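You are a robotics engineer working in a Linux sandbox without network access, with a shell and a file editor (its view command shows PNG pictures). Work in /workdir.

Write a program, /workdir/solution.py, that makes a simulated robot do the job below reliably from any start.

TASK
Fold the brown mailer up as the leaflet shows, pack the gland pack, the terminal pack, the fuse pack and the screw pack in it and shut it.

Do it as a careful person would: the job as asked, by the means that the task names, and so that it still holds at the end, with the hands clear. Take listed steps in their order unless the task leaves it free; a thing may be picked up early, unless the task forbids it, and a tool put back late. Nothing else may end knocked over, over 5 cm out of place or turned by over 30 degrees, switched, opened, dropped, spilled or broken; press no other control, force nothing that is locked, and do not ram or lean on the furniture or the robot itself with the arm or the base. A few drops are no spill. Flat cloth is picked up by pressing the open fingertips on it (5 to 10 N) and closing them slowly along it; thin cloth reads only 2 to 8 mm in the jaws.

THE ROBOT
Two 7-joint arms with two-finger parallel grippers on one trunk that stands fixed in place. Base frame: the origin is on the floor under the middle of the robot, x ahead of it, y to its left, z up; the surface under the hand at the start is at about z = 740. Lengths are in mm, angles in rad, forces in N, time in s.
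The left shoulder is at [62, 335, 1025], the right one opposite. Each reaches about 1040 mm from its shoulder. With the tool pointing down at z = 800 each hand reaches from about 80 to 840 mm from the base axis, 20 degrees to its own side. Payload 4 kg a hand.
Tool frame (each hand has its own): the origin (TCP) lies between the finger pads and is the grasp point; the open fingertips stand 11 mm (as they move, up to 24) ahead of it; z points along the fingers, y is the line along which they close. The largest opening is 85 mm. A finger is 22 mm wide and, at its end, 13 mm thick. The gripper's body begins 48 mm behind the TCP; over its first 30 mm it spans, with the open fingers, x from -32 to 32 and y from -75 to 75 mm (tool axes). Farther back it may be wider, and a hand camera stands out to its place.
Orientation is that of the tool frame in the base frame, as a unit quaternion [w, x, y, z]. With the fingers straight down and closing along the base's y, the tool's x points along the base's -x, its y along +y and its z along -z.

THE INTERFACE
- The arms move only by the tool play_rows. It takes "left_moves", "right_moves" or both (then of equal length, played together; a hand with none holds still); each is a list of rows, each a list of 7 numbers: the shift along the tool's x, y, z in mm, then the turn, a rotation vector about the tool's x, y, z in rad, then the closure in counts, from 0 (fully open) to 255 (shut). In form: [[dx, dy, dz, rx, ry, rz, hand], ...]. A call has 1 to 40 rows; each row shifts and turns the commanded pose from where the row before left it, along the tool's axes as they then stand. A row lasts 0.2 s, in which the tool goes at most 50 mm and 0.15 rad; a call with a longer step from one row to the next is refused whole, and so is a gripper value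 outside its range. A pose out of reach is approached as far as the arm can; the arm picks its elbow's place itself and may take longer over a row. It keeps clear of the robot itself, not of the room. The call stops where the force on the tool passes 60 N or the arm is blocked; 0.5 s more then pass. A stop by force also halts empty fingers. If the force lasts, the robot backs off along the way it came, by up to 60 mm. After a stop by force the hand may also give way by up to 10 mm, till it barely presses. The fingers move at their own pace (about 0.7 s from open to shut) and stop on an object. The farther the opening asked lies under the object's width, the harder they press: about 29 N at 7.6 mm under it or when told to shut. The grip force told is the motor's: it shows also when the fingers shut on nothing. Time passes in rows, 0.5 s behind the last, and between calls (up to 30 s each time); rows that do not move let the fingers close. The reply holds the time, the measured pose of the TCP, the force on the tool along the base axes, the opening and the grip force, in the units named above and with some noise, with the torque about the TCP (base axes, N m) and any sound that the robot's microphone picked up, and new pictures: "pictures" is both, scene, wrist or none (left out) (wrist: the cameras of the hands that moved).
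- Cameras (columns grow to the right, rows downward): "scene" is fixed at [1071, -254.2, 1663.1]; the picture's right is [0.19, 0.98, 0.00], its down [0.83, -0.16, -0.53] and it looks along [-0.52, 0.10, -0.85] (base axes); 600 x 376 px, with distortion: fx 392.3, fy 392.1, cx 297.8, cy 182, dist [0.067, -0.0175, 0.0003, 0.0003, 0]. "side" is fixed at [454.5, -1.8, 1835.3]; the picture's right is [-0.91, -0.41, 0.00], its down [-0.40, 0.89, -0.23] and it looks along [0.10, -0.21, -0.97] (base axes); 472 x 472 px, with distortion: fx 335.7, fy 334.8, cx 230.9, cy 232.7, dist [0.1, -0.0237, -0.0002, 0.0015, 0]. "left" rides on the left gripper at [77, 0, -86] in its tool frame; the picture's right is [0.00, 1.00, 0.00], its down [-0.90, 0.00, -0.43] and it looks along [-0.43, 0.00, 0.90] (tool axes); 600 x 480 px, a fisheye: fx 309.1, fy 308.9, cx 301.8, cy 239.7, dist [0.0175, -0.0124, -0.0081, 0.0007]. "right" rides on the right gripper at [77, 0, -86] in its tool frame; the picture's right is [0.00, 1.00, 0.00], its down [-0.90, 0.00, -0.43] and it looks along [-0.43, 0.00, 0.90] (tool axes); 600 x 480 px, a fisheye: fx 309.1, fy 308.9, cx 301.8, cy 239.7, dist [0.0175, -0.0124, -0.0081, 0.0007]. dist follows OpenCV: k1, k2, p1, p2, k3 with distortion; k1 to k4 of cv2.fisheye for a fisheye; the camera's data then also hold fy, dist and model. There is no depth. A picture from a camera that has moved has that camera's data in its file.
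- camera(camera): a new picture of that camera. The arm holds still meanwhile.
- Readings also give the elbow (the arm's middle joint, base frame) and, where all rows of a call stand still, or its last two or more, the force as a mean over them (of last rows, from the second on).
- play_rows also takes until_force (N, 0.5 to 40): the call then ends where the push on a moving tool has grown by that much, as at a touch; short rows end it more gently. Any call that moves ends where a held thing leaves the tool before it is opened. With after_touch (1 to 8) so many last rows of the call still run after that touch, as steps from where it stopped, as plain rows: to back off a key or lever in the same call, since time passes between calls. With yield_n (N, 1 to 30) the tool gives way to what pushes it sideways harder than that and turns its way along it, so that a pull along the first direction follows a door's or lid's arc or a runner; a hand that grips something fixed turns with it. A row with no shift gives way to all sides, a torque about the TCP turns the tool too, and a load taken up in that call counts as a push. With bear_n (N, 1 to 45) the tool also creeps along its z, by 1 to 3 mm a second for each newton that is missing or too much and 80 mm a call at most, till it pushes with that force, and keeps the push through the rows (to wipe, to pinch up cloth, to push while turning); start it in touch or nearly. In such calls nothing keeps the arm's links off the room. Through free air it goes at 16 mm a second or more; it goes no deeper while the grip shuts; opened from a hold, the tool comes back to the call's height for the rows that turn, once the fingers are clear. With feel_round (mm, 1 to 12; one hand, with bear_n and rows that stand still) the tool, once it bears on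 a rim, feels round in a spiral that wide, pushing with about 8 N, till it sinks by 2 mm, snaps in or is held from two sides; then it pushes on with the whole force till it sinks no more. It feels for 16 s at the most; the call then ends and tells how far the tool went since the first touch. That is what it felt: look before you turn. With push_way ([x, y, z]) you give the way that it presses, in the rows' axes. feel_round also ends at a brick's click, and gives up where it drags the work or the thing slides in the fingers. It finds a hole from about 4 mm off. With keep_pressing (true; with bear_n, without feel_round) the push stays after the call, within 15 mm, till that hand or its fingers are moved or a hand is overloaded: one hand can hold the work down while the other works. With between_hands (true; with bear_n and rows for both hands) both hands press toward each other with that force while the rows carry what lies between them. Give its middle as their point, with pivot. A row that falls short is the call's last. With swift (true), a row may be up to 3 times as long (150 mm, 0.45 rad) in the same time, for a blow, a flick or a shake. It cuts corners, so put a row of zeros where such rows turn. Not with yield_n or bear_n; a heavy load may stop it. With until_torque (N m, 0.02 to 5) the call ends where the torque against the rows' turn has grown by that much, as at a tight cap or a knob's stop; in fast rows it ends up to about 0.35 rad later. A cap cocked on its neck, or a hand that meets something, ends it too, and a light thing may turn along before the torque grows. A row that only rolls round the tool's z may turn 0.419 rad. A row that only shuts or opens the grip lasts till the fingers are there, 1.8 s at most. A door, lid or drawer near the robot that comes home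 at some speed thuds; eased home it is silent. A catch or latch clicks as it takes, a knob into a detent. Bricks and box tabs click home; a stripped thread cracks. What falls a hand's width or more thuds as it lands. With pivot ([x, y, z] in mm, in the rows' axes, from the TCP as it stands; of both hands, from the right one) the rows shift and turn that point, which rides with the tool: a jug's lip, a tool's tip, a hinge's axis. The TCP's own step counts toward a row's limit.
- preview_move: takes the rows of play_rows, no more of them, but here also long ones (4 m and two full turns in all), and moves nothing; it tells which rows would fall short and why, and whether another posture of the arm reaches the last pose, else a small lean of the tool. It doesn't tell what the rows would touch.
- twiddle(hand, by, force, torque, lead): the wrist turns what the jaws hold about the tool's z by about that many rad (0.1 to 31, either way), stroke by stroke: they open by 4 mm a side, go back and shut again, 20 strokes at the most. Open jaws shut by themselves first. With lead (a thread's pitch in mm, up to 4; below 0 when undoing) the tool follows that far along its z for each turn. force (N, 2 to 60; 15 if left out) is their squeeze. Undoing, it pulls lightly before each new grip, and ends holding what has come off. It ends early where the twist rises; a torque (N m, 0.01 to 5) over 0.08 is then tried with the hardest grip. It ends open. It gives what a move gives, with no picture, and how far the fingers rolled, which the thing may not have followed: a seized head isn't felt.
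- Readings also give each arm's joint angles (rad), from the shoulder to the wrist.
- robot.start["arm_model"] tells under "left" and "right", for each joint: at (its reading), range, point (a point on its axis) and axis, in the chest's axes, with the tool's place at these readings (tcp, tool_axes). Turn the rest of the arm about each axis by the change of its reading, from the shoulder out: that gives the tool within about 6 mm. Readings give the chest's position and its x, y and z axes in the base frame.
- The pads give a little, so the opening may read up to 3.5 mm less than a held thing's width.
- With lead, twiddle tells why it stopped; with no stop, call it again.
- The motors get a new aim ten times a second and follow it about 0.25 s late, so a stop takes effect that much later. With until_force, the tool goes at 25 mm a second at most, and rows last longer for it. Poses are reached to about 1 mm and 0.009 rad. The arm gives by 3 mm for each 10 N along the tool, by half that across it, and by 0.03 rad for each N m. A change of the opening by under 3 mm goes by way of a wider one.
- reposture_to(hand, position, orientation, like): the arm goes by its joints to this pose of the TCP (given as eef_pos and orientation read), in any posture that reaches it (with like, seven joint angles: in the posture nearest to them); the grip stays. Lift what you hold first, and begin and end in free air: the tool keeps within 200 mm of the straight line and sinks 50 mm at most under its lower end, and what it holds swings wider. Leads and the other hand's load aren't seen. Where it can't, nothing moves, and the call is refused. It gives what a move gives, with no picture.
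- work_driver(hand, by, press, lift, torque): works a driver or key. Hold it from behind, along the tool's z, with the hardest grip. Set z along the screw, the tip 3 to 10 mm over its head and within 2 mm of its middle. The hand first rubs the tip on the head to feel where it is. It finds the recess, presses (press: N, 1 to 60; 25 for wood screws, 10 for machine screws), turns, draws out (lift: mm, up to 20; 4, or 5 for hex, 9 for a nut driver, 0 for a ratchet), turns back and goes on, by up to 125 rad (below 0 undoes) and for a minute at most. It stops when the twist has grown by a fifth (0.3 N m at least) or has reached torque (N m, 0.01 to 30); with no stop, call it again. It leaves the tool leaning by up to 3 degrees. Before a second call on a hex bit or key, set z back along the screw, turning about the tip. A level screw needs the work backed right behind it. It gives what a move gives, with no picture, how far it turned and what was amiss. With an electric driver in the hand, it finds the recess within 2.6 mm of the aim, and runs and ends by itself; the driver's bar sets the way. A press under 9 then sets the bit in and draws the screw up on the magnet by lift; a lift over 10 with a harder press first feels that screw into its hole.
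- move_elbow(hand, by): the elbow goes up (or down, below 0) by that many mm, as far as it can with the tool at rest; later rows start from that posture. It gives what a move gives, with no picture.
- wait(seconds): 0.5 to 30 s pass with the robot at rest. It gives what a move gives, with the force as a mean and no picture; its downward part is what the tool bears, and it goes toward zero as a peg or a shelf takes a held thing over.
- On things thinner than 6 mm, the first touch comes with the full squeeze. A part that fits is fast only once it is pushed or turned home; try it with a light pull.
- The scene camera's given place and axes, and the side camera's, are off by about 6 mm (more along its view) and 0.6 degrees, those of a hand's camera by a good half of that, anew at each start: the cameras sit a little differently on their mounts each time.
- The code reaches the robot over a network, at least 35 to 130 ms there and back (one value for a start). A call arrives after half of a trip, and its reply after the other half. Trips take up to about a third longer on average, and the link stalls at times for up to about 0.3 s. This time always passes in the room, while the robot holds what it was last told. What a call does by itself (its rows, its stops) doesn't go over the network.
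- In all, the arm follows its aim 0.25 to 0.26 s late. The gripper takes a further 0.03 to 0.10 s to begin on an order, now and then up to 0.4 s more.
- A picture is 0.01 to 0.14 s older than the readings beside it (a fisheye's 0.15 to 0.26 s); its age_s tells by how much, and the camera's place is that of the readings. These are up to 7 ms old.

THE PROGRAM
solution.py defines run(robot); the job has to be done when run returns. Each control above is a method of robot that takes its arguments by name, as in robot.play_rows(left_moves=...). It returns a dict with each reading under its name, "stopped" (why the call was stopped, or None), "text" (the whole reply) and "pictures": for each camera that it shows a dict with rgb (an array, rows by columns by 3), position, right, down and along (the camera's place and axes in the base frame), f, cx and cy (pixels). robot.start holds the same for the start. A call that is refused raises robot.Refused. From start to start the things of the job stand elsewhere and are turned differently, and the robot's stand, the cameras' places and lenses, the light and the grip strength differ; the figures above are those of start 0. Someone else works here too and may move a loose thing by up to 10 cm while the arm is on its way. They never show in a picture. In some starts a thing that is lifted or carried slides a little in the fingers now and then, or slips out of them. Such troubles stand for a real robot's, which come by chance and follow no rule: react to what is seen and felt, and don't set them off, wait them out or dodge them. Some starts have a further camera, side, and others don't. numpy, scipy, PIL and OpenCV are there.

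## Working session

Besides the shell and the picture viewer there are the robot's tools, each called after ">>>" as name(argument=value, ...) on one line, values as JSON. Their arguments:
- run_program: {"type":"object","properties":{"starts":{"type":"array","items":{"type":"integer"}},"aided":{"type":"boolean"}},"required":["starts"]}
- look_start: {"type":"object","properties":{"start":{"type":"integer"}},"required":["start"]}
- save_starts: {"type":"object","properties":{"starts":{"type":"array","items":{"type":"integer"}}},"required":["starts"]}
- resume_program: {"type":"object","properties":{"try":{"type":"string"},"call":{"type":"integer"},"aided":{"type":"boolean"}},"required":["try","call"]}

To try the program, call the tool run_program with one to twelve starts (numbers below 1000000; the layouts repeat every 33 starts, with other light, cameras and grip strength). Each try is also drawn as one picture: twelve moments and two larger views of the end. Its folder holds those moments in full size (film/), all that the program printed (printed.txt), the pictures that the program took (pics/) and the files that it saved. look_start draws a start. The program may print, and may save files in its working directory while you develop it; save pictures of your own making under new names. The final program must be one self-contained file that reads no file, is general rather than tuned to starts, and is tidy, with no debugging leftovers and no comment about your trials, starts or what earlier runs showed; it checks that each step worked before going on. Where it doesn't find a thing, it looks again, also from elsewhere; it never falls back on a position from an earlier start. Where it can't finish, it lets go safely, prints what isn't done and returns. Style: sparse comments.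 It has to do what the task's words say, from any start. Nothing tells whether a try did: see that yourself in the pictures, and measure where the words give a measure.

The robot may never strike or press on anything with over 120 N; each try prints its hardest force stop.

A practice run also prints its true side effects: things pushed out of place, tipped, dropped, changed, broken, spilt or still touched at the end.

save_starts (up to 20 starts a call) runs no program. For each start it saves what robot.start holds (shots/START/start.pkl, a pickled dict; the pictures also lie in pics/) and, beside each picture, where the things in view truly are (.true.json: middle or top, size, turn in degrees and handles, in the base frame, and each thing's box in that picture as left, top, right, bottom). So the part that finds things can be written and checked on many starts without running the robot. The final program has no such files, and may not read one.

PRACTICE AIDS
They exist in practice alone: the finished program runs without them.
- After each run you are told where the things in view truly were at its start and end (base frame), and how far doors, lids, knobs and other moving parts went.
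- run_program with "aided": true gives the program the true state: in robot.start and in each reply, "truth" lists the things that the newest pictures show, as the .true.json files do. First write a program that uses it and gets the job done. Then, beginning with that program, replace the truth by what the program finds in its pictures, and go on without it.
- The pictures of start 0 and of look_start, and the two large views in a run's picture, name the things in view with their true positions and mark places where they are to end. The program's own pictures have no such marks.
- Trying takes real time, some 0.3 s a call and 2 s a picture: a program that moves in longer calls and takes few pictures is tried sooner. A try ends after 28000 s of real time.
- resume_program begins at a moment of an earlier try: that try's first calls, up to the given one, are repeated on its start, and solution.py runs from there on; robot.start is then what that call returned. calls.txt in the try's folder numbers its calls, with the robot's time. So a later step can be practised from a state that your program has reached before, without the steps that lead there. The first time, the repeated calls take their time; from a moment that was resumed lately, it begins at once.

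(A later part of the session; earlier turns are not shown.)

```bash
cd /workdir && cat src/e_job.py src/d_pack.py src/z_dev.py e1.py mk.py
```

```text
HOME = np.array([503.0, 0, 90])
NOOK = np.array([171.3, 75.6, 0])
OUTLINE = spread((0, 0, 0), {}, {name: rim[0][::3] for name, rim in RIMS.items()})[:, :2]


def outline(place):
    return OUTLINE @ rz(place[2])[:2, :2].T + place[:2]


class Job:
    def __init__(self, robot):
        self.arms, self.eyes = Arms(robot), Eyes(robot)
        self.folder = Folder(self.arms)
        self.place, self.folds = self.eyes.find_blank(self.eyes.first), {}
        self.packs, self.packed = {}, []

    @property
    def place(self):
        return np.r_[self.folder.centre[:2], self.folder.yaw]

    @place.setter
    def place(self, place):
        self.folder.centre, self.folder.yaw = np.r_[place[:2], TABLE], place[2]

    def attempt(self, step, *args, tries=3):
        for left in range(tries)[::-1]:
            try:
                return step(*args)
            except Trouble as trouble:
                self.folder.show("AGAIN " + str(trouble))
                if not left:
                    raise
                self.let_go()

    def let_go(self):
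        arms = self.arms
        arms.move({h: [arms.pose(h) + (counts(min(85, arms.opening(h) + 8)),)] for h in HANDS}, hold=3)
        for h in HANDS:
            p, R = arms.pose(h)
            if p[2] < 940:
                with suppress(Trouble):
                    p = p - 70 * R[:, 2]
                    arms.go(h, (p, R), (np.r_[min(p[0], 600), p[1], 1000], R), step=30)

    def rest(self, *sides):
        self.arms.move({HAND[s]: [(np.array([450.0, s * 340, 960]), tool(0), OPEN)] for s in sides})

    def unwind(self):
        """Rolls the wrists from their stops to the middle of their range."""
        arms, paths = self.arms, {}
        for s, h in HAND.items():
            p, R = np.array([480.0, s * 200, 1010]), arms.pose(h)[1]
            paths[h] = [(p, R), (p, R @ rz(-90 * s * np.sign(arms.last[h + "_joint angles"][6]))), (p, tool(0))]
        arms.move(paths, turn=0.149)
        arms.raise_elbows()

    def survey(self):
        """Looks the table over with the hands rolled both ways, which also shows how the cameras sit."""
        arms, eyes, (x, y, _), views = self.arms, self.eyes, self.place, []
        spot = {s: np.array([np.clip(x, 470, 560), np.clip(y, -80, 80) + s * 190, 980]) for s in SIDES}
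        for az in (-85, 85):
            arms.move({HAND[s]: [(spot[s], tool(0), OPEN)] for s in SIDES}, turn=0.149)
            arms.move({HAND[s]: [(spot[s], tool(s * az))] for s in SIDES}, turn=0.149, hold=2)
            views += eyes.look(*HANDS)
        views += eyes.look(*eyes.fixed)
        self.place = eyes.find_blank(views)
        self.room = Room(views, self.place)
        self.place = eyes.fit(views, self.place, {}, {}, calibrate=not self.caught())[0]; self.report("survey")
        self.room = Room(views, self.place); log("ROOM", self.room.edge, self.room.ends, self.room.stand, self.room.overlap(outline(self.place)).max().round())
        self.spot_packs(views)

    def caught(self):
        return self.room.overlap(outline(self.place)).max() > 12

    def spot_packs(self, views):
        allowed = self.room.open(15)
        for pack in PACKS:
            near, score = self.eyes.spot_pack(views, pack, allowed)
            if score > 0.6 and pack not in self.packed:
                self.packs[pack] = near
                allowed = allowed & (cdist(SPOTS, [near])[:, 0] > 40)
        log("SPOT", *self.packs.values())

    def others(self, pack):
        return np.array([at for name, at in self.packs.items() if name != pack] + [(0, 0)])

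    def side_of(self, pack):
        """Each hand takes the two packs that lie nearer to it, as long as it reaches them."""
        ys = {name: self.packs.get(name, (0, 0))[1] for name in PACKS}
        left = ys[pack] > 0 if abs(ys[pack]) > 150 else pack in sorted(ys, key=ys.get)[2:]
        return 1 if left else -1

    def look_round(self):
        self.rest(*SIDES)
        self.arms.move({HAND[s]: [(np.array([480.0, s * 330, 1060]), tool(0))] for s in SIDES}, hold=2)
        self.spot_packs(self.eyes.look(*HANDS, *self.eyes.fixed))

    def sight(self, hand, pack):
        """Hovers over a pack till it is seen to lie right below."""
        for _ in range(5):
            if pack in self.packs:
                aim = self.packs[pack]
                self.arms.go(hand, reaching(hand, (*aim, TABLE + 120), 0, OPEN_TIP) + (OPEN,), hold=2)
                view, = self.eyes.look(hand)
                allowed = self.room.open(0) & (cdist(SPOTS, [aim])[:, 0] < 150) & (cdist(SPOTS, self.others(pack)).min(1) > 36)
                near, score = self.eyes.spot_pack([view], pack, allowed)
                place, misfit = self.eyes.fit_pack(view, pack, near); self.report_pack(pack, place, score, misfit)
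                if score > 0.15 and misfit < 0.35:
                    self.packs[pack] = place[:2]
                    if np.linalg.norm(place[:2] - aim) < 30:
                        return place
                    continue
            self.look_round()
        raise Trouble(f"the {pack} wasn't found")

    def legs(self):
        """The way to slide the flat sheet home: for each leg, the nooks to hold it by and the places it passes."""
        (x, y, yaw), room, legs = self.place, self.room, []
        off = wrap(yaw - HOME[2])
        for goal in (0,) if abs(off) < 98 else (90 * np.sign(off), 0):
            nook = NOOK * (1, 1 if wrap((off + goal) / 2, 180) < 0 else -1, 1)
            path = []
            for yaw in HOME[2] + np.linspace(off, goal, int(abs(goal - off) / 7) + 2):
                nearest = room.edge + max(100, 24 + abs((rz(yaw) @ nook)[0]))
                farthest = room.stand - 25 - outline(np.r_[0, 0, yaw])[:, 0].max()
                path.append(np.r_[min(max(HOME[0], nearest), farthest), HOME[1], yaw])
            start = np.r_[x, y, path[0][2]]
            legs.append((nook, [start, np.r_[min(x, path[0][0]), start[1:]], *path]))
            (x, y, _), off = path[-1], goal
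        return legs

    def in_the_way(self, points, margin=0):
        """Which of the points the sheet would sweep over, or the hands as they fold it."""
        places = [place for _, path in self.legs() for a, b in zip(path, path[1:]) for place in np.linspace(a, b, 4)]
        swept = cKDTree(np.vstack([outline(place) for place in places])).query(points, distance_upper_bound=90)[0] < 55 + margin
        x, y = abs(points - HOME[:2]).T - margin
        return swept | (points[:, 0] < HOME[0] + 180 + margin) & (y < 340) | (x < 85) & (y < 460)

    def park(self, pack):
        side = self.side_of(pack)
        hand = HAND[side]
        self.rest(-side)
        (x, y, yaw), others = self.sight(hand, pack), self.others(pack)

        def elbow_room(grip):
            reach = rz(grip.azimuth(yaw))[:2, 1] * (grip.width / 2 + 20)
            return min(65, cdist([(x, y) + reach, (x, y) - reach], others).min())

        spots = SPOTS[self.room.open(60) & (cdist(SPOTS, others).min(1) > 115) & (cdist(SPOTS, [SHOULDER[hand][:2]])[:, 0] < 675)]
        spots = spots[~self.in_the_way(spots, 22)]
        if not len(spots):
            raise Trouble(f"there is no room to set the {pack} aside")
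        spot = spots[cdist(spots, [(600, side * 450), (x, y)]).dot((1, 0.4)).argmin()]
        grip = max((Grip(hand, pack, across) for across in (True, False)), key=elbow_room)
        grip.pick(self.arms, x, y, yaw, 35)
        grip.put(self.arms, *spot)
        self.packs[pack] = spot

    def misplaced(self, pack):
        if pack not in self.packs:
            return True
        at = self.packs[pack][None]
        return self.in_the_way(at)[0] or cdist(at, self.others(pack)).min() < 92

    def slide(self):
        """Slides the sheet along the next leg, with a fingertip in each of two opposite nooks of its outline."""
        arms, (nook, path) = self.arms, self.legs()[0]
        facing = wrap((path[0][2] + path[-1][2]) / 2, 180)

        def poses(place, height, gap=0, squeeze=0):
            Q, found = rz(place[2]), {}
            for corner in (nook, -nook):
                hand = HAND[1 if (Q @ corner)[1] > 0 else -1]
                point = np.r_[place[:2], TABLE + height] + Q @ (corner + gap * np.sign(corner))
                p, R = reaching(hand, point, wrap(place[2] - facing, 180) + facing, TIP)
                found[hand] = p + arms.give(hand, -squeeze * Q @ corner / np.linalg.norm(corner), R), R, SHUT
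            return found

        def through(*stops, **options):
            arms.move({h: [poses(*stop)[h] for stop in stops] for h in HANDS}, **options)

        through((path[0], 80, 12))
        arms.raise_elbows()
        through((path[0], 30, 12), hold=2)
        self.glance(*HANDS)
        shift = np.r_[self.place[:2] - path[0][:2], wrap(self.place[2] - path[0][2])]
        if np.any(abs(shift) > (35, 35, 12)):
            return through((path[0], 120, 12))
        path[0] = path[0] + shift
        through((path[0], 8, 12), (path[0], -3.5, 12), step=9); self.folder.show("down")
        through((path[0], -3.5, 0, 4), step=5, hold=1); self.folder.show("squeeze")
        if max(arms.pose(h)[0][2] + TIP * arms.pose(h)[1][2, 2] - poses(path[0], 0)[h][0][2] - TIP * arms.aim[h][1][2, 2] for h in HANDS) < 1.6:
            through(*[(place, -3.5, 0, 4) for place in path], step=22, hold=2); self.folder.show("carried")
            self.place = path[0] = path[-1]
        through((path[0], -1), (path[0], -1, 4), (path[0], 120, 6), step=20)

    def glance(self, *cameras):
        views = self.eyes.look(*self.eyes.fixed, *cameras)
        self.place = self.eyes.fit(views, self.eyes.find_blank(views), {}, {})[0]; self.report("glance")

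    def push_off_leaflet(self):
        """Holds the sheet down and pushes the leaflet's stand off the part that is caught in it."""
        arms = self.arms

        def peak():
            points = outline(self.place)
            return np.r_[points[:, 0].max(), points[points[:, 0] > points[:, 0].max() - 25, 1].mean(), TABLE]

        side = -1 if (peak()[1] - self.place[1]) / 5 - peak()[1] / 20 > 0 else 1
        holder, pusher, R = HAND[-side], HAND[side], tool(0, 24, -side * 85)

        def held(height, force=(0, 0, 0)):
            return hold + (0, 0, height) - R @ (0, side * 6.3, TIP) + arms.give(holder, np.array(force), R), R, SHUT

        def pushing(by, height=26):
            lean = tool(np.degrees(way[1]) / 2, 50, np.degrees(way[1]) + 180 - side * 22)
            return peak() + by * way + (0, 0, height) - lean[:, 2] * TIP, lean, SHUT

        hold = self.folder.centre
        arms.move({holder: [held(100)], pusher: [(np.array([600.0, hold[1] + side * 250, 960]), tool(side * 60), OPEN)]}, hold=1)
        self.glance(*HANDS)
        hold = np.array([(u, v, 0) for u in (-50, 0, 50) for v in (-75, -30)]) @ rz(self.place[2]).T + self.folder.centre
        hold = hold[cdist(hold, [peak() - (450, 0, 0)]).argmin()]
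        arms.go(holder, held(15))
        arms.go(holder, held(4, (0, 0, -42)), step=10, hold=1)
        self.glance(pusher); self.folder.show("held")
        way = (peak() - hold) / np.linalg.norm(peak() - hold)
        arms.go(pusher, pushing(-80, 150), pushing(-105))
        by, force, stalls = -105, 0, 0
        while way @ (arms.pose(pusher)[0] - pushing(45)[0]) < 0 and stalls < 4:
            by, stalls = (by + np.interp(force, (0, 38), (14, 3)), stalls) if force < 38 else (by, stalls + 1)
            arms.move({holder: [held(4, -0.55 * force * way - (0, 0, 42))], pusher: [pushing(by)]}, step=5, hold=1 + 10 * (force >= 38))
            force = -way @ arms.force(pusher)
            log("push %.0f at %.0f" % (by, way @ (arms.pose(pusher)[0] - pushing(0)[0])), I(arms.force(pusher)), I(arms.force(holder)), truth(arms.last) and (truth(arms.last)["centre"], truth(arms.last)["yaw"]))
        arms.move({holder: [held(4, (0, 0, -30))], pusher: [pushing(-90, 35), pushing(-80, 150)]}, step=25)
        self.rest(side)
        arms.go(holder, held(8), held(120))

    def bring_home(self):
        for _ in range(14):
            self.survey()
            off = np.r_[self.place[:2] - HOME[:2], wrap(self.place[2] - HOME[2])]
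            if self.caught():
                self.attempt(self.push_off_leaflet, tries=2)
            elif any(map(self.misplaced, PACKS)):
                for pack in filter(self.misplaced, PACKS):
                    self.attempt(self.park, pack)
            elif np.any(abs(off - (2, 0, 0)) > (6, 12, 2.5)):
                self.attempt(self.slide, tries=1)
            else:
                return
        raise Trouble("the sheet couldn't be brought before the robot")

    def look(self, hinges=(), sides=SIDES):
        """Finds the mailer anew, and the folds of those hinges that may be far from where they should be."""
        f, eyes = self.folder, self.eyes
        self.arms.move({HAND[s]: [f.pose(s, (215, -60, 230), az=OUT, lean=20) + (OPEN,)] for s in sides}, hold=2)
        views = eyes.look(*[HAND[s] for s in sides], *eyes.fixed)
        doubt = {name: 3 for name in ("front", "back", "lid") if name in self.folds} | dict.fromkeys(hinges, 8)
        self.place, self.folds, _ = eyes.fit(views, *eyes.match(views, self.place, self.folds, hinges), doubt, reaches=(8, 5, 4, 3)); self.report("look")
        return views

    def fold(self, what, act, goals, slack, sides=SIDES):
        """Does a step till the hinges are seen to stand at their goals."""
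        for _ in range(3):
            self.folds.update(goals)
            try:
                act()
                self.look(slack, sides)
            except Trouble as trouble:
                self.folder.show("AGAIN " + str(trouble))
                self.let_go()
                self.look(slack)
            if all(abs(self.folds[name] - goals[name]) < slack[name] for name in slack):
                return
            self.folder.show("AGAIN " + what)
        raise Trouble(f"the {what} didn't fold")

    def raise_front(self):
        self.look()
        self.fold("front wall", lambda: self.folder.front_wall(160), {"front": 87, ("front ear", 1): -12, ("front ear", -1): -12}, {"front": 9})

    def raise_back(self):
        self.fold("back wall", lambda: self.folder.back_wall(165), {"back": 87, "lid": 2}, {"back": 9})

    def fold_ears(self, s):
        def act():
            f.hold_front(-s)
            f.ears(s, 160)
            f.free_front(-s)

        f, ears = self.folder, [("front ear", s), ("back ear", s)]
        self.fold("ears", act, dict.fromkeys(ears, 90) | {"back": 82}, dict.fromkeys(ears, 30) | {"back": 30})

    def roll_side(self, s):
        def act():
            f.hold_front(-s)
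            f.prop_back(s)
            f.free_back(s)
            f.side_wall(s)
            f.lock_side(s)
            f.seat_side(s)
            f.free_front(-s)

        f, walls = self.folder, [("outer", s), ("top", s), ("inner", s)]
        self.fold("side wall", act, dict.fromkeys(walls, 90) | {"back": 86}, {("outer", s): 8, ("top", s): 30})

    def slots(self):
        order = sorted(PACKS, key=lambda pack: -self.packs[pack][1])
        pairs = {s: sorted(order[::s][:2], key=lambda pack: -s * PACKS[pack][0]) for s in SIDES}
        return [(pairs[s][i], s, min(76 - PACKS[pairs[s][i]][0] / 2, 45), row * (3.5 + PACKS[pairs[s][i]][1] / 2)) for i, row in enumerate((1, -1)) for s in SIDES]

    def stow(self, pack, side, u, v):
        hand = HAND[side]
        self.rest(-side)
        grip = Grip(hand, pack, off=max(v - 14, 0))
        grip.pick(self.arms, *self.sight(hand, pack), 80)
        grip.stow(self.folder, side, u, v)
        self.packed.append(pack)
        del self.packs[pack]
        self.look()

    def fill(self):
        self.look_round()
        for slot in self.slots():
            self.attempt(self.stow, *slot)

    def fold_wings(self):
        def act():
            f.both(lambda s: [f.pose(s, (190, 0, 230), az=OUT, lean=12)])
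            self.arms.raise_elbows()
            f.wings()
            f.lower_lid(1)

        f, wings = self.folder, [("wing", s) for s in SIDES]
        self.fold("wings", act, dict.fromkeys(wings, 88) | {"back": 91, "lid": 65}, dict.fromkeys(wings, 25) | {"lid": 20}, [1])

    def shut(self):
        def act():
            f.tuck(1)
            f.tuck_in(1)
            f.press_lid(1)

        f = self.folder
        self.fold("lid", act, {"back": 86, "lid": 93, "tuck": 86}, {"lid": 6, "tuck": 20})


SHOULDER = {"left": (62, 335, 1025), "right": (62, -335, 1025)}
BITE = 11


def reaching(hand, point, az, ahead):
    """The fingertips on a point and pointing down, or leaned toward the shoulder where it is far."""
    back = SHOULDER[hand] - np.add(point, (0, 0, 310))
    lean = max(0, np.linalg.norm(back) - 695) / 5.2
    R = tool(az, lean, np.degrees(np.arctan2(back[1], back[0])))
    return np.add(point, (0, 0, 10 * cs(lean)[1])) - ahead * R[:, 2], R


class Grip:
    """A way to hold a pack: by its ends or across, and how far off its middle."""

    def __init__(self, hand, pack, across=False, off=0):
        self.hand, self.pack, self.across, self.off = hand, pack, across, off
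        self.width, self.height = PACKS[pack][across], PACKS[pack][2]

    def azimuth(self, yaw):
        return wrap(yaw + (0 if self.across else 90), 180)

    def at(self, x, y, az, lift=0):
        """The pose that has the pack's underside that high over the table."""
        return reaching(self.hand, (x, y, TABLE + self.height - BITE + lift) + rz(az)[:, 0] * self.off, az, tip(self.width))

    def check(self, arms):
        if not self.width - 6 < arms.opening(self.hand) < self.width + 2.5:
            raise Trouble(f"the {self.pack} isn't held as it should be")

    def pick(self, arms, x, y, yaw, lift):
        hand, az = self.hand, self.azimuth(yaw)
        arms.go(hand, self.at(x, y, az, 55) + (counts(min(85, self.width + 30)),), turn=0.149)
        arms.go(hand, self.at(x, y, az, 22))
        arms.go(hand, self.at(x, y, az), step=8, until_force=9)
        arms.go(hand, self.at(x, y, az) + (SHUT,), hold=3)
        self.check(arms)
        arms.go(hand, self.at(x, y, az, lift), carrying=True)

    def put(self, arms, x, y):
        arms.go(self.hand, self.at(x, y, 0, 35), self.at(x, y, 0, 12), carrying=True)
        self.check(arms)
        arms.go(self.hand, self.at(x, y, 0), step=6, hold=1, carrying=True)
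        arms.go(self.hand, self.at(x, y, 0) + (counts(self.width + 12),), hold=3)
        arms.go(self.hand, self.at(x, y, 0, 100))

    def stow(self, folder, side, u, v):
        """Sets the pack in the mailer, tipped so that the hand clears the side wall."""
        arms, Q = folder.arms, rz(folder.yaw)
        foot = folder.centre + Q @ (side * (u - self.width / 2), v, 0)
        turn = rot(-side * Q[:, 1], np.degrees((18.5 + BITE - self.height) / (self.width + 32)))
        p, R = self.at(*(folder.centre + Q @ (side * u, v, 0))[:2], folder.yaw + FRONT)

        def at(out, forward, lift):
            return foot + turn @ (p - foot) + Q @ (side * out, -forward, lift), turn @ R

        arms.go(self.hand, at(150, 25 + v, 80), at(40, 25 + v, 80), at(0, 0, 70), carrying=True)
        self.check(arms)
        arms.go(self.hand, at(0, 0, 14), carrying=True)
        arms.go(self.hand, at(0, 0, 3), step=6, hold=1, carrying=True); folder.show("set")
        arms.go(self.hand, at(0, 0, 3) + (counts(self.width + 5),), hold=3)
        arms.go(self.hand, at(0, 0, 70), at(60, 40 + v, 90), at(190, 50 + v, 100))


import time, pickle, base64
np.set_printoptions(suppress=True, precision=1, linewidth=220)
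SHORT = {'front wall': 'F', 'back wall': 'B', 'lid': 'L', 'tuck flap': 'T'}
def short(n):
    n = n[13:]
    return SHORT.get(n) or n[0] + ''.join(w[0].upper() for w in n.split()[1:])
def angles(r): return {short(t['name']): t['now'] for t in r.get('truth', []) if 'now' in t}
def truth(r, name='brown mailer'):
    for t in r.get('truth', []):
        if t['name'] == name: return t
I=lambda a: '('+' '.join('%.1f'%x for x in a)+')'
def log(*a): print(*a, file=open('log.txt', 'a'))
def show(f, tag):
    r = f.arms.last; m = truth(r)
    ex = [l[:90] for l in r['text'].split('\n') if not l.startswith(('left', 'right', 'chest', 'time_s', 'stopped', 'stops so', 'pictures'))]
    tag.startswith('AGAIN') and print(tag[:110], 't%.0f' % r['time_s']); log(tag, 't%.0f' % r['time_s'], ' '.join('%s=%.0f' % kv for kv in sorted(angles(r).items()) if abs(kv[1]) > 0.9), '|',
          m and '%d,%d,%d y%d t%d' % (*m['centre'], m['yaw'], m['tilt']), *[x for s in SIDES for x in ('|', I(f.where(s)), I(f.felt(s)))], *ex)
def both_(*a): log(*a); print(*a)
Folder.show = show
SEEN = {}
def look(self, *cameras):
    out = []
    for camera in cameras:
        r = self.robot.camera(camera=camera); out.append(View(camera, r['pictures'][camera], self))
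        SEEN.update({t['name']: t for t in r.get('truth', [])})
    return out
Eyes.look = look
def nick(n): return {'front':'F','back':'B','lid':'L','tuck':'T'}.get(n) or ('l' if n[1]>0 else 'r')+{'front ear':'FE','back ear':'BE','wing':'W','outer':'OW','top':'WT','inner':'IW'}[n[0]]
def report(j, tag):
    m = SEEN.get('brown mailer'); d = j.eyes.debug
    log('SEE', tag, 't%.0f' % j.arms.last['time_s'], I(j.place), m and 'err '+I([*(j.place[:2]-m['centre'][:2]), wrap(j.place[2]-m['yaw'])]), 'n%d res%.2f u%s' % (len(d[1]), np.median(abs(d[1])), I(d[2][:3])),
        ' '.join('%s=%.0f' % (nick(k), v) for k, v in j.folds.items() if v != round(v)), '| true', ' '.join('%s=%.0f' % kv for kv in sorted(angles({'truth': SEEN.values()}).items()) if abs(kv[1]) > 0.9))
    SEEN.clear()
def report_pack(j, pack, place, score, misfit):
    m = SEEN.get(pack)
    log('PACK', pack[0], 't%.0f' % j.arms.last['time_s'], I(place), m and 'err '+I([*(place[:2]-m['centre'][:2]), wrap(place[2]-m['yaw'], 180)]), 'score %.2f misfit %.2f' % (score, misfit))
    SEEN.clear()
Job.report, Job.report_pack = report, report_pack
def mark(j, name):
    a, e = j.arms, j.eyes
    st = dict(job={k: v for k, v in vars(j).items() if k not in ('arms', 'eyes', 'folder', 'room')}, room=vars(j.room) if hasattr(j, 'room') else {}, aim=a.aim, grip=a.grip, place=j.place, mounts=e.mounts, table=e.table, fixed=e.fixed, model=a.model)
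    print('@', name, a.last['time_s'], base64.b64encode(pickle.dumps(st)).decode(), file=open('marks.txt', 'a'))
def run(robot):
    names = [n for n, _ in STAGES]; first = 0
    if RESUME:
        first = names.index(RESUME[0]); st = pickle.loads(base64.b64decode(RESUME[1]))
        j = Job.__new__(Job); j.arms = a = Arms(robot); j.eyes = e = Eyes.__new__(Eyes); j.folder = Folder(a); e.robot = robot
        j.room = Room.__new__(Room); vars(j.room).update(st.get('room', {})); vars(j).update(st['job']); a.aim, a.grip, a.model, j.place, e.mounts, e.table, e.fixed = (st[k] for k in ('aim', 'grip', 'model', 'place', 'mounts', 'table', 'fixed'))
    else: j = Job(robot)
    try:
        for n, fn in STAGES[first:]:
            mark(j, n); log('--', n)
            if n == STOP: break
            fn(j)
        else: mark(j, 'end')
        print('reached', n)
    except (Trouble, robot.Refused) as e:
        both_('TROUBLE in', n, e); j.folder.show('at'); log(j.arms.last['left_joint angles'], j.arms.last['right_joint angles'])
STAGES=[('unwind',Job.unwind),('home',Job.bring_home),('front',Job.raise_front),('back',Job.raise_back),('ears1',lambda j:j.fold_ears(1)),('ears2',lambda j:j.fold_ears(-1)),
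('side1',lambda j:j.roll_side(-1)),('side2',lambda j:j.roll_side(1)),('fill',Job.fill),('wings',Job.fold_wings),('shut',Job.shut)]
import sys,glob
a=sys.argv[1:]; stop=None
if a and a[-1].startswith('stop='): stop=a.pop()[5:]
res=None
if a:
    d='runs/'+a[0] if '_' in a[0] else glob.glob('runs/%03d_*'%int(a[0]))[0]; stage=a[1]; want=a[2] if len(a)>2 else stage
    mf=glob.glob(d+'/**/marks.txt',recursive=True)[0]
    l=[x for x in open(mf) if x.startswith('@ '+want+' ')][-1].split()
    res=(stage,l[3])
    calls=[x.split() for x in open(d+'/calls.txt')]
    print('try',d[5:],'call',[c[0] for c in calls if abs(float(c[1])-float(l[2]))<0.06])
src=''.join(open(f).read() for f in sorted(glob.glob('src/*.py')))+open('e1.py').read()+f'\nRESUME={res!r}\nSTOP={stop!r}\n'
compile(src,'solution.py','exec'); open('solution.py','w').write(src)
```

```bash
cd /workdir && cat src/b_see.py; cat sheet.py; cat geo.py
```

```text
def mailer_panels():
    """name: (parent, a point of the hinge, the way from the hinge into the panel, outline), as cut from the flat sheet."""
    def mirrored(half):
        return half + [(-u, v) for u, v in half[::-1]]

    panels = {"base": (None, (0, 0), (0, 1), mirrored([(103.2, -64), (103.2, 64)])),
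              "front": ("base", (0, -64), (0, -1), mirrored([(3, -116.5), (9, -120.5), (11, -127), (100, -127), (100, -64)])),
              "back": ("base", (0, 64), (0, 1), mirrored([(100, 64), (100, 126.8)])),
              "lid": ("back", (0, 126.8), (0, 1), mirrored([(94, 126.8), (94, 251.5)])),
              "tuck": ("lid", (0, 251.5), (0, 1), mirrored([(88, 251.5), (88, 288), (85.5, 298), (78.5, 305.5), (69, 308.5)]))}
    ear = [(100, 66.5), (159, 66.5), (159.4, 109), (133, 123), (100, 125)]
    for s in SIDES:
        for name, parent, hinge, outline in (
                ("front ear", "front", 100, [(u, -v) for u, v in ear]),
                ("back ear", "back", 100, ear),
                ("wing", "lid", 92, [(92, 130), (108, 134.5), (118.5, 141.5), (128.5, 153), (139.3, 169.3), (146.5, 185), (146.5, 226.8), (92, 245)]),
                ("outer", "base", 103.2, [(103.2, -65), (166.3, -65), (166.3, 65), (103.2, 65)]),
                ("top", ("outer", s), 166.3, [(166.3, -62), (173.2, -62), (173.2, 62), (166.3, 62)]),
                ("inner", ("top", s), 173.2, [(173.2, -61), (233.7, -58.5), (233.7, -45), (237, -43), (237, -25), (233.7, -23),
                                              (233.7, 23), (237, 25), (237, 43), (233.7, 45), (233.7, 58.5), (173.2, 61)])):
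            panels[name, s] = parent, (s * hinge, 0), (s, 0), [(s * u, v) for u, v in outline]
    return panels


def along(outline, spacing):
    """Points along an outline, and its direction at each."""
    points, ways = [], []
    for a, b in zip(np.array(outline, float), np.roll(outline, -1, 0)):
        count = int(np.ceil(np.linalg.norm(b - a) / spacing))
        points += [a + (b - a) * (i + 0.5) / count for i in range(count)]
        ways += [(b - a) / np.linalg.norm(b - a)] * count
    return np.c_[points, np.full(len(points), 1.5)], np.c_[ways, np.zeros(len(ways))]


def within(outline, spacing=9):
    """Points over a panel, clear of its rim."""
    shape = np.float32(outline)
    us, vs = (np.arange(low + 5, high, spacing) for low, high in zip(shape.min(0), shape.max(0)))
    return np.array([(u, v, 1.5) for u in us for v in vs if cv2.pointPolygonTest(shape, (float(u), float(v)), True) > 4.5]).reshape(-1, 3)


PANELS = mailer_panels()
PACKS = {"terminal pack": (68, 40, 20), "gland pack": (70, 44, 22), "fuse pack": (56, 36, 18), "screw pack": (50, 34, 18)}
CORNERS = np.array([(x, y, z) for x in (-0.5, 0.5) for y in (-0.5, 0.5) for z in (0, 1)])
HINGES = list(PANELS)[1:]
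RIMS = {name: along(panel[3], 6) for name, panel in PANELS.items()}
FACES = {name: within(panel[3]) for name, panel in PANELS.items()}


def frames(place, folds):
    """For each panel, the turn and shift from the flat sheet to the base frame; place is (x, y, yaw)."""
    found = {"base": (rz(place[2]), np.array([place[0], place[1], TABLE]))}
    for name in HINGES:
        parent, point, (du, dv), _ = PANELS[name]
        (R, p), turn, point = found[parent], rot([dv, -du, 0], folds.get(name, 0)), np.array([*point, 1.5])
        found[name] = R @ turn, p + R @ (point - turn @ point)
    return found


def spread(place, folds, points, names=PANELS):
    return np.vstack([points[name] @ R.T + p for name, (R, p) in frames(place, folds).items() if name in names])


class View:
    """A picture, with its colours told relative to the table's."""

    def __init__(self, camera, shot, eyes):
        self.camera, self.shot, self.eyes = camera, shot, eyes
        self.axes = np.array([shot["right"], shot["down"], shot["along"]])
        rgb = cv2.GaussianBlur(shot["rgb"].astype(np.float32), (0, 0), 0.7) + 4
        if camera not in eyes.table:
            seen = self.sample(rgb, plane(np.arange(420, 760, 8), np.arange(-550, 550, 8), 0)).reshape(-1, 3)
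            seen = seen[seen.mean(1) > 55]
            warm = seen[:, 0] / seen[:, 2]
            eyes.table[camera] = np.median(seen[(warm > np.percentile(warm, 8)) & (warm < np.percentile(warm, 40))], 0)
        red, green, blue = cv2.split(np.log(rgb / eyes.table[camera]))
        self.tan = np.exp(red) - np.exp(blue)
        self.warm, self.green, self.light = red - blue, green - (red + blue) / 2, (red + green + blue) / 3
        self.card = (self.warm > 0.38) & (self.warm < 0.85) & (abs(self.green - 0.02) < 0.1) & (self.light > -1.3) & (self.light < 0.35)
        self.bare = (abs(self.warm) < 0.09) & (abs(self.green) < 0.05) & (self.light > -0.55) & (self.light < 0.35)
        self.behind = (self.warm < 0.3) & (self.light > -0.7)

    def coloured(self, pack):
        warm, green, light = self.warm, self.green, self.light
        return {"terminal pack": (green > 0.07) & (warm < 0.3) & (light > -1.6),
                "gland pack": (warm + 2 * green < -0.17) & (warm < 0) & (light > -1.6),
                "fuse pack": ((warm > 0.85) | (warm / 2 - green > 0.34) | (warm > 0.25) & (light > 0.33)) & (warm > 0.25) & (light > -1),
                "screw pack": (abs(warm - 0.14) < 0.11) & (abs(green) < 0.05) & (light > 0.2)}[pack]

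    def project(self, points, mount=None):
        mount = self.eyes.mounts[self.camera] if mount is None else mount
        shot, k = self.shot, self.shot["dist"]
        x, y, z = np.moveaxis(((points - shot["position"]) @ self.axes.T - mount[:3]) @ rot(mount[3:], 1), -1, 0)
        if shot["model"] == "fisheye":
            r = np.hypot(x, y) + 1e-9
            angle = np.minimum(np.arctan2(r, z), 1.3)
            scale = angle * np.polyval([*k[::-1], 1], angle ** 2) / r
            a, b = x * scale, y * scale
        else:
            x, y = x / np.maximum(z, 1), y / np.maximum(z, 1)
            r2 = np.minimum(x * x + y * y, 2)
            scale = np.polyval([k[4], k[1], k[0], 1], r2)
            a, b = x * scale + 2 * k[2] * x * y + k[3] * (r2 + 2 * x * x), y * scale + k[2] * (r2 + 2 * y * y) + 2 * k[3] * x * y
        return np.stack([shot["f"] * a + shot["cx"], shot["fy"] * b + shot["cy"]], -1)

    def sample(self, image, points):
        return pixels(image, self.project(points))

    def cover(self, panels):
        """How much more card than bare table the panels' outlines take in."""
        drawn = np.zeros(self.card.shape, np.uint8)
        for at in np.split(self.project(np.vstack(panels)), np.cumsum([len(panel) for panel in panels])[:-1]):
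            cv2.fillPoly(drawn, [np.int32(at * 16)], 1, shift=4)
        return np.count_nonzero(drawn & self.card) - np.count_nonzero(drawn & self.bare)

    def edges(self, place, folds, reach):
        """Where the card ends in the picture, for the points of the model's silhouette.
        Gives each point's panel and place on the sheet, the picture's normal there and the edge's offset along it."""
        drawn, found = np.zeros(self.card.shape, np.uint8), []
        seen = {name: self.project(RIMS[name][0] @ R.T + p) for name, (R, p) in frames(place, folds).items()}
        for at in seen.values():
            cv2.fillPoly(drawn, [np.int32(at * 16)], 1, shift=4)
        steps = np.arange(-reach - 3, reach + 4)
        for name, (R, p) in frames(place, folds).items():
            (points, ways), at = RIMS[name], seen[name]
            way = self.project((points + ways) @ R.T + p) - at
            size = np.linalg.norm(way, axis=1, keepdims=True)
            normal = way[:, ::-1] * (1, -1) / (size + 1e-9)
            one, other = (pixels(drawn, (at + k * normal)[:, None])[:, 0] for k in (2.5, -2.5))
            normal *= np.sign(other - one)[:, None]
            thick = np.sign(((self.project((points + (0, 0, 1)) @ R.T + p) - at) * normal).sum(1))
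            points = points + np.outer(thick, (0, 0, 1.5))
            at = self.project(points @ R.T + p)
            line = at[:, None] + steps[:, None] * normal[:, None]
            tan, card, behind, model = (pixels(image, line) for image in (self.tan, self.card, self.behind, drawn))
            drop = (tan[:, 2:-4] - tan[:, 4:-2]) * (card[:, :-6] > 0.5) * (behind[:, 6:] > 0.5) / (1 + (steps[3:-3] / reach) ** 2)
            best, rows = drop.argmax(1), np.arange(len(at))
            across = np.stack([tan[rows, best + k] for k in range(7)], 1)
            level = np.clip((across[:, 1:-1] - across[:, -1:]) / np.maximum(across[:, :1] - across[:, -1:], 1e-3), 0, 1)
            offset = steps[best + 3] + level.sum(1) - 2.5
            good = (abs(other - one) > 0.9) & (drop[rows, best] > 0.04) & (size[:, 0] > 0.15) & (model[:, reach + 6:].max(1) < 0.5)
            found.append((name, points[good], normal[good], ((at * normal).sum(1) + offset)[good]))
        return found


def pixels(image, at):
    at = np.float32(np.clip(at, -9, 9999))
    return cv2.remap(np.float32(image), at[..., 0], at[..., 1], cv2.INTER_LINEAR)


def descend(cost, x, sizes):
    least = cost(x)
    for step in np.vstack([np.diag(size) for size in sizes]):
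        for other in (x + step, x - step):
            if (new := cost(other)) < least:
                x, least = other, new
                break
    return x


def plane(xs, ys, height):
    return np.stack([*np.meshgrid(xs, ys, indexing="ij"), np.full((len(xs), len(ys)), TABLE + height)], -1)


CELL = 5
XS, YS = np.arange(100, 1100, CELL), np.arange(-900, 900, CELL)
SPOTS = plane(XS, YS, 0)[..., :2].reshape(-1, 2)


class Room:
    """The table's near edge and ends, and where the leaflet's stand begins."""

    def __init__(self, views, blank):
        clear = np.uint8(sum(view.sample(view.bare, plane(XS, YS, 0)) for view in views) > 0.7)
        first = np.argmax(clear[:, abs(YS) < 500].mean(1) > 0.25)
        self.edge, self.ends = XS[first], YS[clear[first:first + 60].mean(0) > 0.4][[0, -1]]
        for name in PANELS:
            rim = (spread(blank, {}, {name: RIMS[name][0]}, [name])[:, :2] - (XS[0], YS[0])) / CELL
            cv2.fillPoly(clear, [np.int32(rim[:, ::-1])], 1)
        taken = cv2.morphologyEx(1 - clear, cv2.MORPH_OPEN, np.ones((3, 3)))
        taken[:first + 50], taken[:, abs(YS) > 480] = 0, 0
        taken = np.pad(taken, 1)
        taken = (taken & cv2.dilate(cv2.erode(taken, np.ones((19, 19))), np.ones((37, 37))))[1:-1, 1:-1]
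        taken[np.argmax(taken.any(1)) + 22:] = 0
        if taken.any():
            cv2.fillConvexPoly(taken, cv2.convexHull(cv2.findNonZero(taken)), 1)
        self.front = np.where(taken.any(0), XS[taken.argmax(0)], XS[-1])
        self.stand = self.front.min()

    def overlap(self, points):
        """How far each point lies beyond the stand's foot."""
        return points[:, 0] - np.interp(points[:, 1], YS, self.front)

    def open(self, margin):
        """Which of the spots lie on the table, that far from its edges and from the stand."""
        x, y = SPOTS.T
        return (x > self.edge + margin) & (y > self.ends[0] + margin) & (y < self.ends[1] - margin) & np.all(
            [self.overlap(SPOTS + (0, aside)) < -margin for aside in (-margin, 0, margin)], 0)


class Eyes:
    """Finds things in the pictures, and learns how each camera really sits on its mount."""

    def __init__(self, robot):
        self.robot, self.table = robot, {}
        self.mounts = {camera: np.zeros(6) for camera in ("scene", "side", *HANDS)}
        self.first = [View(camera, shot, self) for camera, shot in robot.start["pictures"].items()]
        self.fixed = [view.camera for view in self.first if view.camera not in HANDS]

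    def look(self, *cameras):
        return [View(camera, self.robot.camera(camera=camera)["pictures"][camera], self) for camera in cameras]

    def find_blank(self, views):
        """The place of the flat sheet, roughly, from a search over the whole table."""
        cell, half = 6, 55
        xs, ys = np.arange(-100, 1250, cell), np.arange(-900, 900, cell)
        votes = np.clip(sum(view.sample(np.float32(view.card) - view.bare, plane(xs, ys, 3)) for view in views), -2, 2)
        best = -np.inf, None
        for yaw in range(0, 360, 4):
            shape = np.zeros((2 * half + 1,) * 2, np.float32)
            for *_, outline in PANELS.values():
                cv2.fillPoly(shape, [np.int32((outline @ rz(yaw)[:2, :2].T / cell + half)[:, ::-1] * 16)], 1, shift=4)
            fit = cv2.matchTemplate(votes, 2 * shape - cv2.dilate(shape, np.ones((7, 7))), cv2.TM_CCORR)
            i, j = np.unravel_index(fit.argmax(), fit.shape)
            best = max(best, (fit[i, j], (xs[i + half], ys[j + half], yaw)), key=lambda pair: pair[0])
        return np.array(best[1], float)

    def spot_pack(self, views, pack, allowed):
        """Where the views agree on a small patch of the pack's colour, and in about how many it shows."""
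        radius = CELL * np.hypot(*np.mgrid[-12:13, -12:13])
        middle, ring = (np.float32(part) / part.sum() for part in (radius < 22, (radius > 48) & (radius < 60)))
        points, score = plane(XS, YS, PACKS[pack][2] - 3), 0
        for view in views:
            colour, bare, card = (view.sample(image, points) for image in (view.coloured(pack), view.bare, view.card))
            around = np.maximum(cv2.filter2D(bare + card - 2 * colour, -1, ring), 0)
            score = score + cv2.filter2D(colour, -1, middle) * around ** 2 - 0.5 * cv2.filter2D(bare * (1 - colour), -1, middle)
        score = score.ravel() * allowed
        return SPOTS[score.argmax()], score.max()

    def fit_pack(self, view, pack, near):
        """Fits the pack's outline to one close view. Gives its place and the share of its area that disagrees."""
        middle = np.int32(view.project(np.array([*near, TABLE + 10])))
        window = np.s_[max(middle[1] - 110, 0):middle[1] + 110, max(middle[0] - 110, 0):middle[0] + 110]
        seen = np.float32(view.coloured(pack) | ~(view.bare | view.card))[window]

        def outline(place):
            corners = view.project(CORNERS * PACKS[pack] @ rz(place[2]).T + (*place[:2], TABLE)) - (window[1].start, window[0].start)
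            hull = cv2.convexHull(np.int32(corners * 16))
            return cv2.fillConvexPoly(np.zeros(seen.shape, np.uint8), hull, 255, cv2.LINE_AA, 4) / 255

        def misfit(place):
            drawn = outline(place)
            rim = cv2.dilate(drawn, np.ones((9, 9))) - drawn
            return ((drawn * (1 - seen)).sum() + (rim * seen).sum()) / (drawn.sum() + 1)

        sizes = np.outer((6, 6, 3, 3, 1.5, 1.5, 0.7, 0.7, 0.3), (1, 1, 2))
        place = min((descend(misfit, np.r_[near, yaw], sizes) for yaw in range(0, 180, 30)), key=misfit)
        return place, misfit(place)

    def match(self, views, place, folds, hinges):
        """Finds the mailer's place and some of its folds roughly, by the area that it takes up."""
        expected = np.r_[place, [folds.get(name, 0) for name in hinges]]

        def cost(x):
            panels = [RIMS[name][0][::2] @ R.T + p for name, (R, p) in frames(x[:3], {**folds, **dict(zip(hinges, x[3:]))}).items()]
            return 4 * abs(x - expected).sum() - sum(view.cover(panels) for view in views)

        x = descend(cost, expected, np.outer((90, 45, 45, 20, 20, 10, 10, 5, 5, 2.5), [0.5, 0.5, 0.2] + [1] * len(hinges)))
        return x[:3], {**folds, **dict(zip(hinges, x[3:]))}

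    def fit(self, views, place, folds, doubt, calibrate=False, reaches=(16, 10, 6, 4, 3)):
        """Fits the mailer to its edges in the views. doubt: for some hinges, how far off their folds may be.
        Gives the place, the folds and how uncertain the place is left, in mm at the mailer's ends."""
        cameras = sorted({view.camera for view in views}) if calibrate else []
        start = np.r_[place, [folds.get(name, 0) for name in doubt], np.zeros(6 * len(cameras))]
        loose = np.r_[30, 30, 10, list(doubt.values()), [k * (1 if camera in HANDS else 2) for camera in cameras for k in (3, 3, 3, 0.3, 0.3, 0.3)]]

        def unpack(x):
            return x[:3], {**folds, **dict(zip(doubt, x[3:]))}, {**self.mounts, **dict(zip(cameras, x[3 + len(doubt):].reshape(-1, 6)))}

        def misses(x):
            place, folds, mounts = unpack(x)
            at = frames(place, folds)
            return np.concatenate([(view.project(np.vstack([points @ at[name][0].T + at[name][1] for name, points, *_ in edges]), mounts[view.camera])
                                    * np.vstack([edge[2] for edge in edges])).sum(1) - np.concatenate([edge[3] for edge in edges])
                                   for view, edges in zip(views, found)])

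        x = start
        for reach in reaches:
            found = [view.edges(*unpack(x)[:2], reach if view.camera in HANDS else max(3, reach // 2)) for view in views]
            miss = misses(x)
            slope = np.array([(misses(x + step) - miss) / 0.01 for step in 0.01 * np.eye(len(x))]).T
            step = np.zeros(len(x))
            for _ in range(6):
                weight = 0.25 / (1 + ((miss + slope @ step) / (reach / 4)) ** 2) ** 2
                normal = slope.T @ (weight[:, None] * slope) + np.diag(loose ** -2.0)
                step = -np.linalg.solve(normal, slope.T @ (weight * miss) + (x - start) / loose ** 2)
            x = x + step
            self.mounts = unpack(x)[2]
        self.debug = found, misses(x), np.sqrt(np.diag(np.linalg.inv(normal)))
        return *unpack(x)[:2], np.sqrt(np.diag(np.linalg.inv(normal))[:3] @ (1, 1, 3))
import sys,glob
from PIL import Image
d=glob.glob('runs/%03d_*'%int(sys.argv[1]))[0]; fs=sorted(glob.glob(d+'/pics/*%s.png'%sys.argv[2]))
if len(sys.argv)>3: fs=[fs[int(i)] for i in sys.argv[3].split(',')]
n=len(fs); c=2 if n<=4 else 3; w,h=Image.open(fs[0]).size
W=Image.new('RGB',(w*min(c,n),h*((n+c-1)//c)))
for i,f in enumerate(fs): W.paste(Image.open(f),(w*(i%c),h*(i//c)))
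if W.width>1400: W=W.resize((1400,W.height*1400//W.width),Image.LANCZOS)
W.save('v/a.png'); print([f.split('/')[-1] for f in fs])
import numpy as np, cv2
from scipy.spatial.transform import Rotation as Ro
def mir(P): return [(-u,v) for u,v in P]
PAN={'base':(None,None,None,[(-103.2,-64),(103.2,-64),(103.2,64),(-103.2,64)]),
 'F':('base',(0,-64),(0,-1),[(-100,-64),(100,-64),(100,-127),(-100,-127)]),
 'B':('base',(0,64),(0,1),[(-100,64),(100,64),(100,126.8),(-100,126.8)]),
 'L':('B',(0,126.8),(0,1),[(-94,126.8),(94,126.8),(94,251.5),(-94,251.5)]),
 'T':('L',(0,251.5),(0,1),[(-89,251.5),(89,251.5),(89,288),(83,302),(69,308.5),(-69,308.5),(-83,302),(-89,288)])}
ear=[(100,66.5),(158,66.5),(159,109),(133,123),(100,125)]
for s,c in((1,'r'),(-1,'l')):
    m=lambda P:[(s*u,v) for u,v in P]
    PAN[c+'FE']=('F',(s*100,0),(s,0),m([(u,-v) for u,v in ear]))
    PAN[c+'BE']=('B',(s*100,0),(s,0),m(ear))
    PAN[c+'LW']=('L',(s*92,0),(s,0),m([(92,129),(110,133),(120,140),(130,152),(140,169),(147,185),(147,227),(92,245)]))
    PAN[c+'OW']=('base',(s*103.2,0),(s,0),m([(103.2,-65),(166.3,-65),(166.3,65),(103.2,65)]))
    PAN[c+'WT']=(c+'OW',(s*166.3,0),(s,0),m([(166.3,-62),(173.2,-62),(173.2,62),(166.3,62)]))
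    PAN[c+'IW']=(c+'WT',(s*173.2,0),(s,0),m([(173.2,-61),(233,-58.5),(233,58.5),(173.2,61)]))
def frames(ang):
    T={}
    for n,(par,p,d,_) in PAN.items():
        if par is None: T[n]=(np.eye(3),np.zeros(3)); continue
        ax=np.cross([*d,0],[0,0,1.]); R=Ro.from_rotvec(ax*np.radians(ang.get(n,0))).as_matrix(); q=np.array([*p,1.5])
        Rp,tp=T[par]; T[n]=(Rp@R,Rp@(q-R@q)+tp)
    return T
def box(x,y0,y1,z0,z1,st=3):
    g=np.meshgrid(*[np.linspace(a,b,max(2,int((b-a)/st)+1)) for a,b in((-x,x),(y0,y1),(z0,z1))]); P=np.stack([a.ravel() for a in g],1)
    k=(abs(P[:,0])==x)|(P[:,1]==y0)|(P[:,1]==y1)|(P[:,2]==z0)|(P[:,2]==z1); return P[k]
def tip(w): return 24-13*(w/85)**2.3
import functools
@functools.lru_cache(None)
def gripper(w=0):
    t=tip(w); h=w/2; G={}
    def both(P): return np.vstack([P,P*[1,-1,1]])
    G['tip']=both(np.vstack([box(11,h,h+6.3,t-4,t,2),box(11,h,h+12.5,t-14,t-4,2)]))
    G['finger']=both(box(11,h,h+12.5,t-40,t-14))
    G['knuckle']=both(box(14,h*.8+5,h+30-w*.1,t-56,t-42))
    G['link']=both(box(20,15,78,-48,-33,5))
    G['body']=box(32,-75,75,-78,-48,8)
    a=np.radians(np.arange(0,360,10)); G['wrist']=np.vstack([np.c_[45*np.cos(a),45*np.sin(a),np.full(36,z)] for z in range(-300,-80,10)])
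    G['cam']=box(14,-14,14,-110,-72,5)+[77,0,0]
    return G
def pdist(P,poly):
    poly=np.array(poly,float); a=poly; b=np.roll(poly,-1,0); d=b-a
    t=np.clip(((P[:,None,:2]-a)*d).sum(2)/(d*d).sum(1),0,1); e=np.linalg.norm(P[:,None,:2]-a-t[...,None]*d,axis=2).min(1)
    cr=d[:,0]*(P[:,None,1]-a[:,1])-d[:,1]*(P[:,None,0]-a[:,0]); ins=(cr>=0).all(1)|(cr<=0).all(1)
    return np.hypot(np.where(ins,0,e),P[:,2]-1.5)-1.5
def clear(p,R,w,ang,lim=6,only=None):
    """p,R in mailer frame"""
    T=frames(ang); out=[]
    for g,P in gripper(w).items():
        W=P@R.T+p
        if W[:,2].min()<lim: out.append((W[:,2].min(),g,'table',W[W[:,2].argmin()]))
        for n,(Rn,tn) in T.items():
            if only and n not in only: continue
            L=(W-tn)@Rn; po=np.array(PAN[n][3]); k=(abs(L[:,2]-1.5)<lim+2)&(L[:,:2]>po.min(0)-lim-2).all(1)&(L[:,:2]<po.max(0)+lim+2).all(1)
            if not k.any(): continue
            d=pdist(L[k],PAN[n][3]); i=d.argmin()
            if d[i]<lim: out.append((d[i],g,n,W[k][i]))
    return ' '.join('%s-%s %.0f(z%.0f)'%(g,n,d,q[2]) for d,g,n,q in sorted(out,key=lambda x:x[0]))
class FakeArms:
    def give(s,*a): return np.zeros(3)
def folder():
    ns={}; exec(open('src/a_core.py').read()+open('src/c_fold.py').read(),ns)
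    f=ns['Folder'](FakeArms()); f.centre=np.zeros(3); f.yaw=0; return f,ns
```

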